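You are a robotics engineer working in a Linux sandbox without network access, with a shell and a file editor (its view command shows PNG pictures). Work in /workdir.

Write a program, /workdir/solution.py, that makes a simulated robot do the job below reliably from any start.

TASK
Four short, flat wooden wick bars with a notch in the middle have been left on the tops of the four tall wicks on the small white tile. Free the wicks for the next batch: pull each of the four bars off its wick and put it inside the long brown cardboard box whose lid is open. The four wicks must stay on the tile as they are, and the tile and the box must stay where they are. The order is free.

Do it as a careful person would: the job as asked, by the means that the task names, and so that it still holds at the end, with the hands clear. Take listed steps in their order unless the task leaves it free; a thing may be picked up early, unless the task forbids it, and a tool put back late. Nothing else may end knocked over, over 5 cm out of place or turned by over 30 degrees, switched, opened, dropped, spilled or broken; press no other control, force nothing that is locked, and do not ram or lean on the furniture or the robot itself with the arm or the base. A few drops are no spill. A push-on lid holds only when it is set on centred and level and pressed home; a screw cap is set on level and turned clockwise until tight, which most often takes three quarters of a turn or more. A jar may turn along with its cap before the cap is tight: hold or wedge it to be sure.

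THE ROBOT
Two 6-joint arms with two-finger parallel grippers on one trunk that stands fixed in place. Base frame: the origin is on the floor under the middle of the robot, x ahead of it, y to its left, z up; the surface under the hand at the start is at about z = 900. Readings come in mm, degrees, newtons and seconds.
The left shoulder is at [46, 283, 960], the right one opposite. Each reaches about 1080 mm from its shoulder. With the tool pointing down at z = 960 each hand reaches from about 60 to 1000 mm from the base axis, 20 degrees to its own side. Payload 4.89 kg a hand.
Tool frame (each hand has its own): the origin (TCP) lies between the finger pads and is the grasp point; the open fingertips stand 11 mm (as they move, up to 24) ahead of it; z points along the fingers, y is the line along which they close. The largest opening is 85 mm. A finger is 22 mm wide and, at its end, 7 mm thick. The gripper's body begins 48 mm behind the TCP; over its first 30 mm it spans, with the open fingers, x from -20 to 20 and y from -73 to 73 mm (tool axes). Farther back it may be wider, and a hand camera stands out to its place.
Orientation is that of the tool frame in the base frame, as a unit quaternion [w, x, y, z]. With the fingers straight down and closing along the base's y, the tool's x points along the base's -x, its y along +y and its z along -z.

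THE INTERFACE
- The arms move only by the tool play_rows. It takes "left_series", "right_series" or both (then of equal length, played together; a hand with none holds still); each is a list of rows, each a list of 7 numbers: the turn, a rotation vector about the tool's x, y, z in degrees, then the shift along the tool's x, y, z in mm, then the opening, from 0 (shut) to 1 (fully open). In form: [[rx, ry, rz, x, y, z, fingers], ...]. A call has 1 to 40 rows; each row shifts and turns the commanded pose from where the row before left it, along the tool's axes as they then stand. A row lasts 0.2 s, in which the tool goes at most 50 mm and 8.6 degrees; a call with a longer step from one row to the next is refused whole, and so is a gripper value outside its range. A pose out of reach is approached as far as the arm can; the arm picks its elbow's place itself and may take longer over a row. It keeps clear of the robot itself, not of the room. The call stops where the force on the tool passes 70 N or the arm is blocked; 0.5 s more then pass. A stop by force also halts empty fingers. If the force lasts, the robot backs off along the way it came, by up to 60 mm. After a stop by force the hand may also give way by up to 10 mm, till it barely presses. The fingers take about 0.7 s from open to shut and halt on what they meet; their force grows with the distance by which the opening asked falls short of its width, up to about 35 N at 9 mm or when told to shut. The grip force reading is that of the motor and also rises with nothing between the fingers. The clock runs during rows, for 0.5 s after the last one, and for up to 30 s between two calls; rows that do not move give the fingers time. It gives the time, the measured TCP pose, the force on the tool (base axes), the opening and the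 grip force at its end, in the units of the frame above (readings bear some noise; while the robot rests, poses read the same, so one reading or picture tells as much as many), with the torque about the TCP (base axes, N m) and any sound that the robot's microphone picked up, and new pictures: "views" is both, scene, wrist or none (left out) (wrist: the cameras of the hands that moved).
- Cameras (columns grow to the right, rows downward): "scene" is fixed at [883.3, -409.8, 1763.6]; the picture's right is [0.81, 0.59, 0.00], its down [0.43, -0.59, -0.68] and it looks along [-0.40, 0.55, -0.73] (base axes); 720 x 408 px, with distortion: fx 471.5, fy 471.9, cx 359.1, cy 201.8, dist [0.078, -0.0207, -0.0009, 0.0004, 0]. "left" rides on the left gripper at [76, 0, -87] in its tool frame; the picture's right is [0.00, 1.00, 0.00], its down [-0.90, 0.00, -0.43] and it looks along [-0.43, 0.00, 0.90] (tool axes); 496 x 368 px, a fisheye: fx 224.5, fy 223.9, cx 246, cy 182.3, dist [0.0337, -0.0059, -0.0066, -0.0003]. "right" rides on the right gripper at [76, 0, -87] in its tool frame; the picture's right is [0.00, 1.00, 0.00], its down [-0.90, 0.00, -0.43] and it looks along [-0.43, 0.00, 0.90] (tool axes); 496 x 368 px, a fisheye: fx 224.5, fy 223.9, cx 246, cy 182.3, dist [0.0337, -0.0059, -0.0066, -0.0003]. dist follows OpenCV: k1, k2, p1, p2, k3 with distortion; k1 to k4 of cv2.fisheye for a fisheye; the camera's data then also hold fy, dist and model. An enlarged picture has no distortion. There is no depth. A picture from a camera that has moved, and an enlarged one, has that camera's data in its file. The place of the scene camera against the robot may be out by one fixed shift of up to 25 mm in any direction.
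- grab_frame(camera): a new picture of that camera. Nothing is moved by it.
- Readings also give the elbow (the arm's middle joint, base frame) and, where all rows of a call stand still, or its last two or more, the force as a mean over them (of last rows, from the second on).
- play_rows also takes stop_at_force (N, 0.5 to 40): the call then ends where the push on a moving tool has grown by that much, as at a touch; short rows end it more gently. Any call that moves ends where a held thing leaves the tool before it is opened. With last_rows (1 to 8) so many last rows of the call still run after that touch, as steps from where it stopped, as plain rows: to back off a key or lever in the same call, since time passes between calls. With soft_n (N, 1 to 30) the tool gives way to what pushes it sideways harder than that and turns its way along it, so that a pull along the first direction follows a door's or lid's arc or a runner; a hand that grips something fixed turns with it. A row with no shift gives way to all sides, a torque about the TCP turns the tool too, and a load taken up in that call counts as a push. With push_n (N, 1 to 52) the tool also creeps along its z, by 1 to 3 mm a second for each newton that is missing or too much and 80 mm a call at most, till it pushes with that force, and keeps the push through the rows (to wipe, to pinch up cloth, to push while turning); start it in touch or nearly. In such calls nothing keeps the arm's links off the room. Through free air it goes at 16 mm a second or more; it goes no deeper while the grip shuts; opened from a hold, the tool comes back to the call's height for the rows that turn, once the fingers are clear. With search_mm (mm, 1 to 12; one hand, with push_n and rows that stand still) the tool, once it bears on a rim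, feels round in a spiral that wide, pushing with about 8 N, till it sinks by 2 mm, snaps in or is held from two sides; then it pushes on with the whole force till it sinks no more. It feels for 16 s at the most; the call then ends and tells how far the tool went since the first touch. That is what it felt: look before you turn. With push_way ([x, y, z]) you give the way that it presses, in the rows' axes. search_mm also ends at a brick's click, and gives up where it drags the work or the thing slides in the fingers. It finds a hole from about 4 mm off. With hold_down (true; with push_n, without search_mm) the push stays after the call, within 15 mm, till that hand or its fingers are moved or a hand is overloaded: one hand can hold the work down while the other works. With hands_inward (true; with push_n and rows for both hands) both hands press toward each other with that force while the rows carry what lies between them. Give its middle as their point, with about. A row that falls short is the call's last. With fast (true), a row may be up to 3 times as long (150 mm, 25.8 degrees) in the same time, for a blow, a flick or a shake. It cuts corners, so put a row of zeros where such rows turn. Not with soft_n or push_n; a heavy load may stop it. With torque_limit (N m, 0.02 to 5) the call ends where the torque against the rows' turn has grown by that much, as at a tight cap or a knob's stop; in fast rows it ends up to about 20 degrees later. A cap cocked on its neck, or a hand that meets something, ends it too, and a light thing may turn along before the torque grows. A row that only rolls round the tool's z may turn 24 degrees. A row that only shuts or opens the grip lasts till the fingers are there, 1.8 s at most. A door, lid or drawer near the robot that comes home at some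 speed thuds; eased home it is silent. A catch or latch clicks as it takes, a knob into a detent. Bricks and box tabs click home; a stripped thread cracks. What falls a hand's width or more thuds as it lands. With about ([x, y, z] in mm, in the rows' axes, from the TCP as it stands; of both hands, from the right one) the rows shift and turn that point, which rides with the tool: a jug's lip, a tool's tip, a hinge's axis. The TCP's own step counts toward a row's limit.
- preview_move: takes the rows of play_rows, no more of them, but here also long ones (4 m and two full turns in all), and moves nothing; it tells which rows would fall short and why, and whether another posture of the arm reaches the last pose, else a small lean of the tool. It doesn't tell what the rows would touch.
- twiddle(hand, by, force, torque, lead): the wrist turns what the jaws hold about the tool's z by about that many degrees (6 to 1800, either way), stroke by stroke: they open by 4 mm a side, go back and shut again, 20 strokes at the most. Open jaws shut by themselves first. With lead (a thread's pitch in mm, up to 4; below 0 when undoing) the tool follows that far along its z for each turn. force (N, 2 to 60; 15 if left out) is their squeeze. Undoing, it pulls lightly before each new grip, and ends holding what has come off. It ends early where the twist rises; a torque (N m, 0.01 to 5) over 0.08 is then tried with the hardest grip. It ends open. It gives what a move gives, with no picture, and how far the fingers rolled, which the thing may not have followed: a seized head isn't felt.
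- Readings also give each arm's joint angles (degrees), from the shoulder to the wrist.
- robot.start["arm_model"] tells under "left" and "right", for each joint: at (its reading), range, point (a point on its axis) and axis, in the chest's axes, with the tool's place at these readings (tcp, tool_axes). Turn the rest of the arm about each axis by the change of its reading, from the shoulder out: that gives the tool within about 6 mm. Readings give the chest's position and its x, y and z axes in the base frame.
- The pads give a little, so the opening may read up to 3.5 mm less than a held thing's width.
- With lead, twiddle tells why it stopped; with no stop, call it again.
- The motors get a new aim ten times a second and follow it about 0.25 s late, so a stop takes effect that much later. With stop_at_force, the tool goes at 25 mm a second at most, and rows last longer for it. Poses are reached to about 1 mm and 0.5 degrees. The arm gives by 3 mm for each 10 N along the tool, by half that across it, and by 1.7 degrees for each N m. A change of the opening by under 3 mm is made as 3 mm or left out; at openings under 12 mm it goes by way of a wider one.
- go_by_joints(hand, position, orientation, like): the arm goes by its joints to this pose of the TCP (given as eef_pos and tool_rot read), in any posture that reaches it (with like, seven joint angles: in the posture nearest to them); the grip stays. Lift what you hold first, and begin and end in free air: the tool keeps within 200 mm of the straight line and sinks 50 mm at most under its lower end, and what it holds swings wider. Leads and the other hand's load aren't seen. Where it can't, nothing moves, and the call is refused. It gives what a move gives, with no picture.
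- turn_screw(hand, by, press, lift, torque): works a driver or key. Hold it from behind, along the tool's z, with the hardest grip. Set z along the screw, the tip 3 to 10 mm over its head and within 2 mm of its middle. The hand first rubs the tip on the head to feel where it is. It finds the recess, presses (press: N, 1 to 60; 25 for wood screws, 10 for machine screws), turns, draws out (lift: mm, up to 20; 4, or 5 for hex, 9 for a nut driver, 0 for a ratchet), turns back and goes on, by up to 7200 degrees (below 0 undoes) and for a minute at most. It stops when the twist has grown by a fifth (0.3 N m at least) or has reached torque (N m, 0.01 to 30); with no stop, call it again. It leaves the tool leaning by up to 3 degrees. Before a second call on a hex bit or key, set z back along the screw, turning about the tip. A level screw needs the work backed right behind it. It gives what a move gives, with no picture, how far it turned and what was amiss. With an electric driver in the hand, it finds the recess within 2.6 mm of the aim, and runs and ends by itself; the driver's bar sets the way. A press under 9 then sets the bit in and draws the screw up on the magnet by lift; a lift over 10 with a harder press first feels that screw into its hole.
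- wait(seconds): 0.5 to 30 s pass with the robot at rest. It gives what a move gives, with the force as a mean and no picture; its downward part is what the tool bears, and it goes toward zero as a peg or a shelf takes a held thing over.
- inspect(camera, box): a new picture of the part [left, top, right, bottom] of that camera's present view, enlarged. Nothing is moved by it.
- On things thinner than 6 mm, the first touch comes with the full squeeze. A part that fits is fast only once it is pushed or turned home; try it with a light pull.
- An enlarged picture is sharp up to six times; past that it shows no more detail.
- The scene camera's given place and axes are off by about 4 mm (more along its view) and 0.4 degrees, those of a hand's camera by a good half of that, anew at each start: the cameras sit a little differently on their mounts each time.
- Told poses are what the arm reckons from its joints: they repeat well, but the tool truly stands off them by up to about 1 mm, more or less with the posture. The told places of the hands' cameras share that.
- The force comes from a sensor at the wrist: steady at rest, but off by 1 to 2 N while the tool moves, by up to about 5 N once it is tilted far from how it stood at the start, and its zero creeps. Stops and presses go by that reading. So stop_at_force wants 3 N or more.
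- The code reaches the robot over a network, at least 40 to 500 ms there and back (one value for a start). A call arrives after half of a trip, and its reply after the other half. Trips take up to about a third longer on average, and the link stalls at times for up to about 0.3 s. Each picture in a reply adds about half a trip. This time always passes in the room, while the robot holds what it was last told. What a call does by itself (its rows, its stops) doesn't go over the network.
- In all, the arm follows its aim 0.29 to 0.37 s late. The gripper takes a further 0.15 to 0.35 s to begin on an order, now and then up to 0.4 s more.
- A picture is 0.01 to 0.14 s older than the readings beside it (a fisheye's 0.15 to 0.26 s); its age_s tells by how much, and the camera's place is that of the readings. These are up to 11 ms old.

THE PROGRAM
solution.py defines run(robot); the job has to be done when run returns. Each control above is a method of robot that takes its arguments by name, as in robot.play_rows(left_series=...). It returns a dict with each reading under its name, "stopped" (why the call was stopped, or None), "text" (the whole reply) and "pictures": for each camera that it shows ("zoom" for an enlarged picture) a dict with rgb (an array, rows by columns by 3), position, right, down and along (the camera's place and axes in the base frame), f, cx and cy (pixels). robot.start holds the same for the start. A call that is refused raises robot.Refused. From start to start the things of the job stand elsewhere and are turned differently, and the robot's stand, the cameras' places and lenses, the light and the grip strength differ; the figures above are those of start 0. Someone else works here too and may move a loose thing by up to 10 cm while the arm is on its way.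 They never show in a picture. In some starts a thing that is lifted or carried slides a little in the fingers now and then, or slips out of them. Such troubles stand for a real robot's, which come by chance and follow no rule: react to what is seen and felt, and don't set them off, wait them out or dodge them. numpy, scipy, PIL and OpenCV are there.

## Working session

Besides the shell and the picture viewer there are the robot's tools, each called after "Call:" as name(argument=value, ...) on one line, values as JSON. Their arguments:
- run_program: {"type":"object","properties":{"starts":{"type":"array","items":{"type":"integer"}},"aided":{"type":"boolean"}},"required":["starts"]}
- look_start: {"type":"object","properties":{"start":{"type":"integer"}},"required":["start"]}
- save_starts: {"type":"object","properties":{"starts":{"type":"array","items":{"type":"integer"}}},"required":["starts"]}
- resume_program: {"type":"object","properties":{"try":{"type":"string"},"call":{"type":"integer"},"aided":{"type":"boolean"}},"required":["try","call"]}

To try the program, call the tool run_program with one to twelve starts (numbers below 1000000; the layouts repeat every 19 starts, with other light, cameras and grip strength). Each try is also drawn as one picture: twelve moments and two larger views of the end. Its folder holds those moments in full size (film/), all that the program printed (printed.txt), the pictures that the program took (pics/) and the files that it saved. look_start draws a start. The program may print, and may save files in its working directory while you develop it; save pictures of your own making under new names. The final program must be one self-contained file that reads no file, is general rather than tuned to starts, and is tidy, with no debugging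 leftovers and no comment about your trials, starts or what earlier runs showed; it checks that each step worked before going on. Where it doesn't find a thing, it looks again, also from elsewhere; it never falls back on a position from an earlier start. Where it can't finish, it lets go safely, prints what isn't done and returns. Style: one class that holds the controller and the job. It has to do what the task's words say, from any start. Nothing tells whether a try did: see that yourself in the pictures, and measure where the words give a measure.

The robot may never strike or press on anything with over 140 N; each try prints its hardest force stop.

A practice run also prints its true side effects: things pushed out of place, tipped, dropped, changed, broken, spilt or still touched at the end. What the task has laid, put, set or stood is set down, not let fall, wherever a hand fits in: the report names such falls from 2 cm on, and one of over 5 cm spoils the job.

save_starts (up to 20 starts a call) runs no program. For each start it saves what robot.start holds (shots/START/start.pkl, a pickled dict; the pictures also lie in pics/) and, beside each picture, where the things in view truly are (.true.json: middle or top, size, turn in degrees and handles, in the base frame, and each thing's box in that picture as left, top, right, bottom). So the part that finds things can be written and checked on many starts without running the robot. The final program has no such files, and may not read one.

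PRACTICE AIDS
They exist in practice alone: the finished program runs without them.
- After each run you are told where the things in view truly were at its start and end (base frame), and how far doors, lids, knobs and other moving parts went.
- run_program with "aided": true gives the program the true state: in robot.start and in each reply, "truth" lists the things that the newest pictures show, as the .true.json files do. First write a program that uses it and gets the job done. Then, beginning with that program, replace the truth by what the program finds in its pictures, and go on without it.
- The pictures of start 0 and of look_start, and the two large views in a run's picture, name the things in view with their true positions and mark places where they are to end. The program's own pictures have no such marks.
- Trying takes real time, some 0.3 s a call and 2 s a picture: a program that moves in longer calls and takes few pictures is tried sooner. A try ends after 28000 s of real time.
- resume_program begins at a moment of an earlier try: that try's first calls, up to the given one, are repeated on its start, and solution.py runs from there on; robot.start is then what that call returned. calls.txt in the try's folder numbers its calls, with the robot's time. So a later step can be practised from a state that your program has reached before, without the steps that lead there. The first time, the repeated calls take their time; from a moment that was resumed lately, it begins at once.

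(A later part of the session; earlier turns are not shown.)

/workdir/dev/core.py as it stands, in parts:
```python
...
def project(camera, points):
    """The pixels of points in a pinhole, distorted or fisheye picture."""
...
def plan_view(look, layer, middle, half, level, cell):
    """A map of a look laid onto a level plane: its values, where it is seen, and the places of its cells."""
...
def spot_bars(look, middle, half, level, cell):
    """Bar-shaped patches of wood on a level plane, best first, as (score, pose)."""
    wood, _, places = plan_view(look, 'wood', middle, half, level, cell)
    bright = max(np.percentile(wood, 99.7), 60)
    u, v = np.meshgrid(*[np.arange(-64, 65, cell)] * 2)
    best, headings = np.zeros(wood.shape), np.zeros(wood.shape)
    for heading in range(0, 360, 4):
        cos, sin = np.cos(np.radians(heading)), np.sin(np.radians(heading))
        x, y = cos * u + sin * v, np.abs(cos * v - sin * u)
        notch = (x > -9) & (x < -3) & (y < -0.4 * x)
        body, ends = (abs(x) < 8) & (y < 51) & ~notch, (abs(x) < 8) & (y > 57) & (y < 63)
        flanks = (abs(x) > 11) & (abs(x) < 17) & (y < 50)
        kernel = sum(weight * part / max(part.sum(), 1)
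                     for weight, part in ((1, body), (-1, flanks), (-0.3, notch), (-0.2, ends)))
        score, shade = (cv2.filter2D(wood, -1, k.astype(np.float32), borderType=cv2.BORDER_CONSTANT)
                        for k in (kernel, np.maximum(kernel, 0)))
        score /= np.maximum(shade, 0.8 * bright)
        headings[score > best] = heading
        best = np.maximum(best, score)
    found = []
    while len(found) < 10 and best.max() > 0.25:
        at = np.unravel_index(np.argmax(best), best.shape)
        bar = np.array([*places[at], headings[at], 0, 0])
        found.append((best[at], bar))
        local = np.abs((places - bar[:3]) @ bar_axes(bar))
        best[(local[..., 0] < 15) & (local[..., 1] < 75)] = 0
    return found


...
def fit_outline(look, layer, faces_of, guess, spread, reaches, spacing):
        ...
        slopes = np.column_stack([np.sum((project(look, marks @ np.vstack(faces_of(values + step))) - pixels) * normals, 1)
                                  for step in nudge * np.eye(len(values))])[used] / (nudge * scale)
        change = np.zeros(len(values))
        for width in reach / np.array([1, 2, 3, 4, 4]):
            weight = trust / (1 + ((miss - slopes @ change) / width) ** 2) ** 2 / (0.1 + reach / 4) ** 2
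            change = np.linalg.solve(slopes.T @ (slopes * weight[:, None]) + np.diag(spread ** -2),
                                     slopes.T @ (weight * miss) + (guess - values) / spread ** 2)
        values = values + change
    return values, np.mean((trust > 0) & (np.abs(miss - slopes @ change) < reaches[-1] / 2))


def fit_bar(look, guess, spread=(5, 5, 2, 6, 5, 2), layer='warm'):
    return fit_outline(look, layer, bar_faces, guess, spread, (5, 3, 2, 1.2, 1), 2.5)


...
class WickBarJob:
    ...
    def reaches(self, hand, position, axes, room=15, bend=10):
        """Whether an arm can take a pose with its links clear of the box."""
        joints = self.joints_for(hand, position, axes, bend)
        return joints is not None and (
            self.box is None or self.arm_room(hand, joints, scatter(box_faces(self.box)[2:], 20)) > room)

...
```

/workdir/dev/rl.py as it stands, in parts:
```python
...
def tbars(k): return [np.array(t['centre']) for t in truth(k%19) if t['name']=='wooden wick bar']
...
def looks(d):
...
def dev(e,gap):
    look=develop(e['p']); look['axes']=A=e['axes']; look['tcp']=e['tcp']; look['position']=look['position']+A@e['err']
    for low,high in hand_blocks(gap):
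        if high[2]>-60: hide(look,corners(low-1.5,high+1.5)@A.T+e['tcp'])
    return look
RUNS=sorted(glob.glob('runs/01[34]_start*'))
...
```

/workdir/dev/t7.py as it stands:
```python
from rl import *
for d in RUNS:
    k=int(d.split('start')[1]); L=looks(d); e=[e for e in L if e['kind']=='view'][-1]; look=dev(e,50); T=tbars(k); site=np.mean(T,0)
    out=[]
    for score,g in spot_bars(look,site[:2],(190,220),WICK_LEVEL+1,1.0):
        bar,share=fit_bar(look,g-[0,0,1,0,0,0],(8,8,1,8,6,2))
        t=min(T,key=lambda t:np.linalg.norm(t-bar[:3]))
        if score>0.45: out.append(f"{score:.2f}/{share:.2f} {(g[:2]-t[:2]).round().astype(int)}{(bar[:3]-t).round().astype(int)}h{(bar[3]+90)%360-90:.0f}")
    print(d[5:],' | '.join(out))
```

View /tmp/m.png

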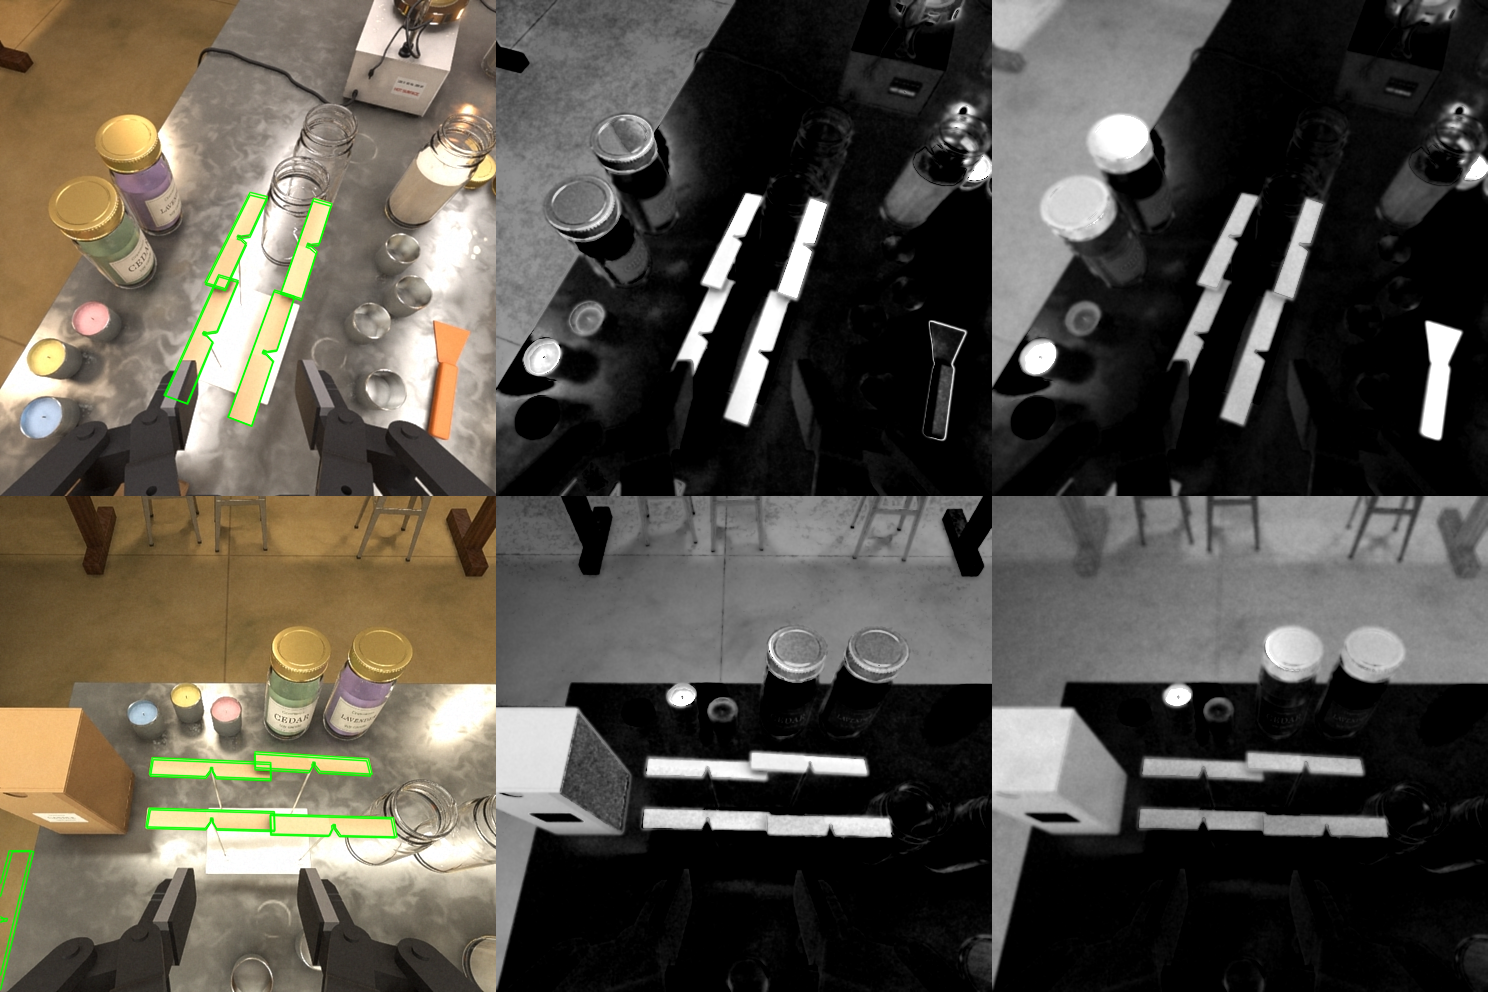

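```bash
cd /workdir && python3 - <<'EOF'
s=open('dev/core.py').read()
def rep(a,b):
    global s
    assert s.count(a)==1,(s.count(a),a)
    s=s.replace(a,b)
rep('''np.abs(miss - slopes @ change) < reaches[-1] / 2))''','''np.abs(miss - slopes @ change) < max(reaches[-1] / 2, 0.8 / scale)))''')
rep('''    wood, _, places = plan_view(look, 'wood', middle, half, level, cell)
    bright = max(np.percentile(wood, 99.7), 60)
''','''    wood, free, places = plan_view(look, 'wood', middle, half, level, cell)
    bright = max(np.percentile(wood, 99.7), 60)
    wood += (1 - free) * np.float32(bright / 2)
''')
open('dev/core.py','w').write(s)
EOF
sed -i 's/score>0.45/score>0.25/' dev/t7.py; sed -i 's/ {(g\[:2\]-t\[:2\]).round().astype(int)}//' dev/t7.py; python3 dev/t7.py
cat > dev/t9.py <<'EOF'
from rl import *
for d in RUNS:
    k=int(d.split('start')[1]); L=looks(d); T=tbars(k); out=[]; prev=None; t0=time.time(); n=0
    for e in L:
        if e['kind']=='line':
            t=min(T,key=lambda t:np.linalg.norm(np.cross(t-e['tcp'],e['axes'][:,2])))
            look=dev(e,30); g=np.array([*t,0,4,0.])
            bar,share=fit_bar(look,g); n+=1
            w=''
            if prev!='line':
                bad=max(fit_bar(look,g+[0,o,0,h,0,0])[1] for o,h in ((-17,0),(17,0),(0,180),(-17,180))); w=f'| ({bad:.2f})'; n+=4
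            out.append(f"{w}{share:.2f}")
        prev=e['kind']
    print(d[5:],' '.join(out),round((time.time()-t0)/n,2))
EOF
python3 dev/t9.py
```

```text
013_start21 0.82/0.90[ 2 -1  0]h1 | 0.81/0.97[ 1 -2  1]h0 | 0.72/0.97[ 2 -2  0]h-1 | 0.69/0.90[ 1 -1  0]h-1 | 0.30/0.05[ 74 163   0]h87 | 0.28/0.19[83 33  0]h158 | 0.26/0.45[ 3 55  0]h178
013_start22 0.87/0.91[ 0  0 -1]h-0 | 0.87/0.97[ 0 -1 -1]h-0 | 0.74/0.92[0 1 2]h0 | 0.46/0.94[0 1 1]h0
013_start25 0.85/0.93[ 2 -2 -1]h-0 | 0.80/0.89[ 3  0 -1]h2 | 0.68/0.99[ 3 -2  0]h-1 | 0.53/0.90[3 0 0]h-1
013_start30 0.86/0.98[-1  0  1]h-0 | 0.78/1.00[ 0 -1 -1]h-0 | 0.72/0.95[ 0 -1  0]h0 | 0.53/0.86[ 0 -2  0]h0 | 0.32/0.30[-152 -159    0]h-21 | 0.26/0.16[ 11 -53   0]h21
013_start33 0.82/0.99[0 1 0]h0 | 0.81/0.94[ 1  0 -1]h0 | 0.80/1.00[ 1  0 -2]h0 | 0.51/0.87[ 0  0 -1]h1 | 0.31/0.41[-151 -163    0]h156 | 0.27/0.38[ -1 -62  -1]h-4
013_start36 0.82/0.97[ 1 -1  0]h0 | 0.78/0.96[0 1 2]h0 | 0.75/0.99[ 1 -1 -1]h-0 | 0.68/0.92[ 1 -1 -1]h-0 | 0.27/0.21[-145 -112    0]h178
014_start23 0.87/0.93[ 3 -1 -1]h0 | 0.80/0.93[ 3  0 -1]h1 | 0.71/0.97[ 3  0 -1]h-0 | 0.63/0.91[ 3  0 -1]h-0
014_start24 0.85/0.99[ 1 -1 -1]h-0 | 0.84/0.96[1 0 1]h0 | 0.83/0.99[0 1 2]h0 | 0.61/0.87[1 0 0]h0 | 0.35/0.21[-154  -74    0]h181 | 0.29/0.40[ -1 -63  -1]h-4 | 0.26/0.08[ 14 -55   0]h205 | 0.25/0.17[-123 -121    0]h141
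014_start26 0.91/0.88[-1 -1 -1]h-0 | 0.90/0.92[ 0 -1 -1]h-1 | 0.76/0.91[ 0 -1  0]h-1 | 0.75/0.93[-1 -1 -1]h-0 | 0.31/0.03[  39 -154    0]h268 | 0.28/0.19[75 -2  0]h169
014_start27 0.83/0.99[ 0  0 -1]h-0 | 0.82/0.96[0 0 0]h0 | 0.81/0.97[0 1 1]h0 | 0.56/0.87[ 0 -1 -1]h0 | 0.37/0.17[-148  -60    0]h174 | 0.27/0.83[ 0 21  0]h180
014_start28 0.84/0.96[0 0 0]h-0 | 0.82/0.99[-1 -1 -2]h-0 | 0.79/0.98[-1  1  2]h-0 | 0.70/0.86[ 0 -1 -1]h-0 | 0.38/0.07[-149  -54    0]h182 | 0.26/0.36[ -3 -63  -1]h-4 | 0.26/0.45[ -3 -75   0]h177 | 0.26/0.07[-160   21    0]h8 | 0.26/0.74[ 0 43  0]h180
014_start29 0.90/0.96[ 0  0 -1]h0 | 0.77/0.97[-1  1  1]h0 | 0.75/0.98[ 0  0 -1]h-0 | 0.68/0.90[ 0 -1 -1]h0 | 0.36/0.54[-155 -165    0]h-16 | 0.26/0.40[ -3 -62  -1]h-4 | 0.25/0.19[-151 -113    0]h183
014_start30 0.85/0.99[-1  0  1]h-0 | 0.78/0.99[ 0 -1 -1]h-0 | 0.73/0.95[ 0 -1  0]h0 | 0.52/0.85[ 0 -2 -1]h1 | 0.32/0.34[-154 -169    0]h165 | 0.26/0.40[ -3 -62  -1]h-4 | 0.26/0.19[ 11 -57   0]h201
014_start31 0.90/0.96[1 0 0]h0 | 0.79/0.99[ 2  0 -1]h-0 | 0.76/0.97[ 1 -1 -1]h0 | 0.69/0.91[ 2  0 -1]h-0 | 0.34/0.12[-124 -111    0]h146 | 0.27/0.35[  0 -64  -1]h-4
014_start32 0.86/0.95[ 0 -1  0]h0 | 0.85/0.99[ 0 -1 -1]h-0 | 0.81/0.97[-1  1  1]h0 | 0.62/0.84[ 0 -1 -1]h1 | 0.35/0.17[-150  -69    0]h178 | 0.28/0.36[ -3 -64  -1]h-5 | 0.27/0.85[ 0 36  0]h180
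014_start34 0.90/0.95[ 0 -1 -1]h-1 | 0.81/0.95[-1  0  2]h-0 | 0.81/0.97[ 0 -1  1]h-0 | 0.71/0.89[ 0 -1 -1]h-1 | 0.37/0.00[-155   26    0]h4 | 0.29/0.83[ 1 21 -1]h180 | 0.28/0.00[-149  -49    0]h0 | 0.26/0.18[-14 -62   0]h-24 | 0.26/0.00[-159   -4    0]h176
014_start35 0.83/0.95[ 1 -1 -1]h0 | 0.77/0.97[0 0 1]h0 | 0.75/0.97[ 1 -1  0]h-0 | 0.69/0.90[ 1 -1  0]h-0 | 0.39/0.43[-153 -163    0]h-16 | 0.28/0.15[-147 -111    0]h177 | 0.26/0.45[ -1 -60  -1]h-2 | 0.26/0.12[-118 -103    0]h-43
014_start37 0.81/0.91[1 0 0]h0 | 0.79/0.95[0 0 0]h0 | 0.75/0.91[1 0 0]h-1 | 0.71/0.99[ 0  0 -1]h-0 | 0.29/0.42[-153 -150    0]h-15
013_start21 | (0.94)0.99 0.95 1.00 1.00 | (0.94)1.00 1.00 1.00 | (0.92)0.99 1.00 1.00 | (0.94)0.99 0.99 1.00 0.03
013_start22 | (0.94)0.98 0.97 1.00 | (0.94)1.00 0.99 1.00 1.00 1.00 | (0.88)0.95 0.97 0.98 0.98 | (0.94)1.00 1.00 1.00 0.02
013_start25 | (0.92)1.00 0.95 1.00 1.00 | (0.94)1.00 1.00 1.00 1.00 | (0.92)0.94 0.95 1.00 | (0.94)1.00 1.00 1.00 0.02
013_start30 | (0.94)0.99 0.95 1.00 1.00 1.00 0.03
013_start33 | (0.94)1.00 0.96 1.00 1.00 1.00 1.00 1.00 | (0.94)1.00 1.00 1.00 | (0.92)1.00 0.97 1.00 | (0.94)1.00 0.99 1.00 1.00 1.00 1.00 1.00 0.03
013_start36 | (0.94)0.99 0.98 1.00 | (0.94)1.00 1.00 1.00 1.00 | (0.93)0.99 0.93 1.00 | (0.93)1.00 1.00 1.00 0.02
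014_start23 | (0.94)0.99 0.95 1.00 | (0.94)1.00 1.00 1.00 1.00 1.00 1.00 1.00 | (0.94)0.99 0.99 1.00 | (0.94)1.00 0.98 1.00 0.02
014_start24 | (0.94)1.00 0.98 1.00 1.00 1.00 1.00 | (0.94)1.00 1.00 1.00 1.00 1.00 | (0.94)1.00 0.99 1.00 1.00 | (0.94)1.00 1.00 1.00 1.00 1.00 1.00 1.00 0.03
014_start26 | (0.93)0.97 0.93 1.00 | (0.94)1.00 1.00 1.00 1.00 1.00 | (0.89)0.93 0.98 1.00 | (0.94)1.00 0.99 1.00 1.00 0.03
014_start27 | (0.94)1.00 0.96 1.00 | (0.94)1.00 1.00 1.00 1.00 1.00 | (0.94)1.00 0.94 1.00 1.00 | (0.94)1.00 0.99 1.00 0.02
014_start28 | (0.94)1.00 0.97 1.00 | (0.94)1.00 1.00 1.00 | (0.92)0.99 0.91 1.00 | (0.94)1.00 0.99 1.00 0.02
014_start29 | (0.94)0.99 0.99 1.00 | (0.94)1.00 1.00 1.00 | (0.93)0.99 0.93 0.97 0.98 | (0.94)1.00 0.99 1.00 0.02
014_start30 | (0.94)0.99 0.95 1.00 | (0.91)1.00 1.00 1.00 1.00 | (0.90)0.98 0.99 0.98 | (0.91)1.00 1.00 1.00 0.02
014_start31 | (0.94)1.00 0.97 1.00 | (0.94)1.00 1.00 1.00 | (0.93)1.00 0.98 1.00 1.00 | (0.93)1.00 0.99 1.00 1.00 0.02
014_start32 | (0.94)0.99 0.96 1.00 | (0.94)1.00 1.00 1.00 1.00 1.00 | (0.92)0.98 0.93 0.98 | (0.93)1.00 0.98 1.00 0.03
014_start34 | (0.94)1.00 0.99 1.00 | (0.93)1.00 1.00 1.00 1.00 | (0.93)0.99 0.98 1.00 1.00 1.00 | (0.93)0.99 0.99 1.00 0.02
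014_start35 | (0.94)0.99 0.95 1.00 | (0.93)1.00 0.98 1.00 | (0.92)0.98 0.95 1.00 | (0.93)1.00 0.96 1.00 0.02
014_start37 | (0.93)0.99 0.95 1.00 1.00 1.00 | (0.94)1.00 1.00 1.00 | (0.93)1.00 1.00 1.00 | (0.93)1.00 0.99 1.00 0.02
```

```bash
cd /workdir && cat > dev/t10.py <<'EOF'
from rl import *
ims=[]
for d in RUNS:
    L=[e for e in looks(d) if e['kind']=='held']
    e=L[-1]; look=dev(e,18.1); seat=np.array([0,0,14,90,-52,180.])
    c=project(look,e['tcp']+e['axes']@[20,0,40]).astype(int)
    ims.append(cv2.resize(look['rgb'][c[1]-50:c[1]+90,c[0]-40:c[0]+40],None,fx=2.2,fy=2.2,interpolation=cv2.INTER_CUBIC))
Image.fromarray(np.vstack([np.hstack(ims[:9]),np.hstack(ims[9:18])])).save('/tmp/m.png')
print([d[5:] for d in RUNS])
EOF
python3 dev/t10.py
```

```text
['013_start21', '013_start22', '013_start25', '013_start30', '013_start33', '013_start36', '014_start23', '014_start24', '014_start26', '014_start27', '014_start28', '014_start29', '014_start30', '014_start31', '014_start32', '014_start34', '014_start35', '014_start37']
```

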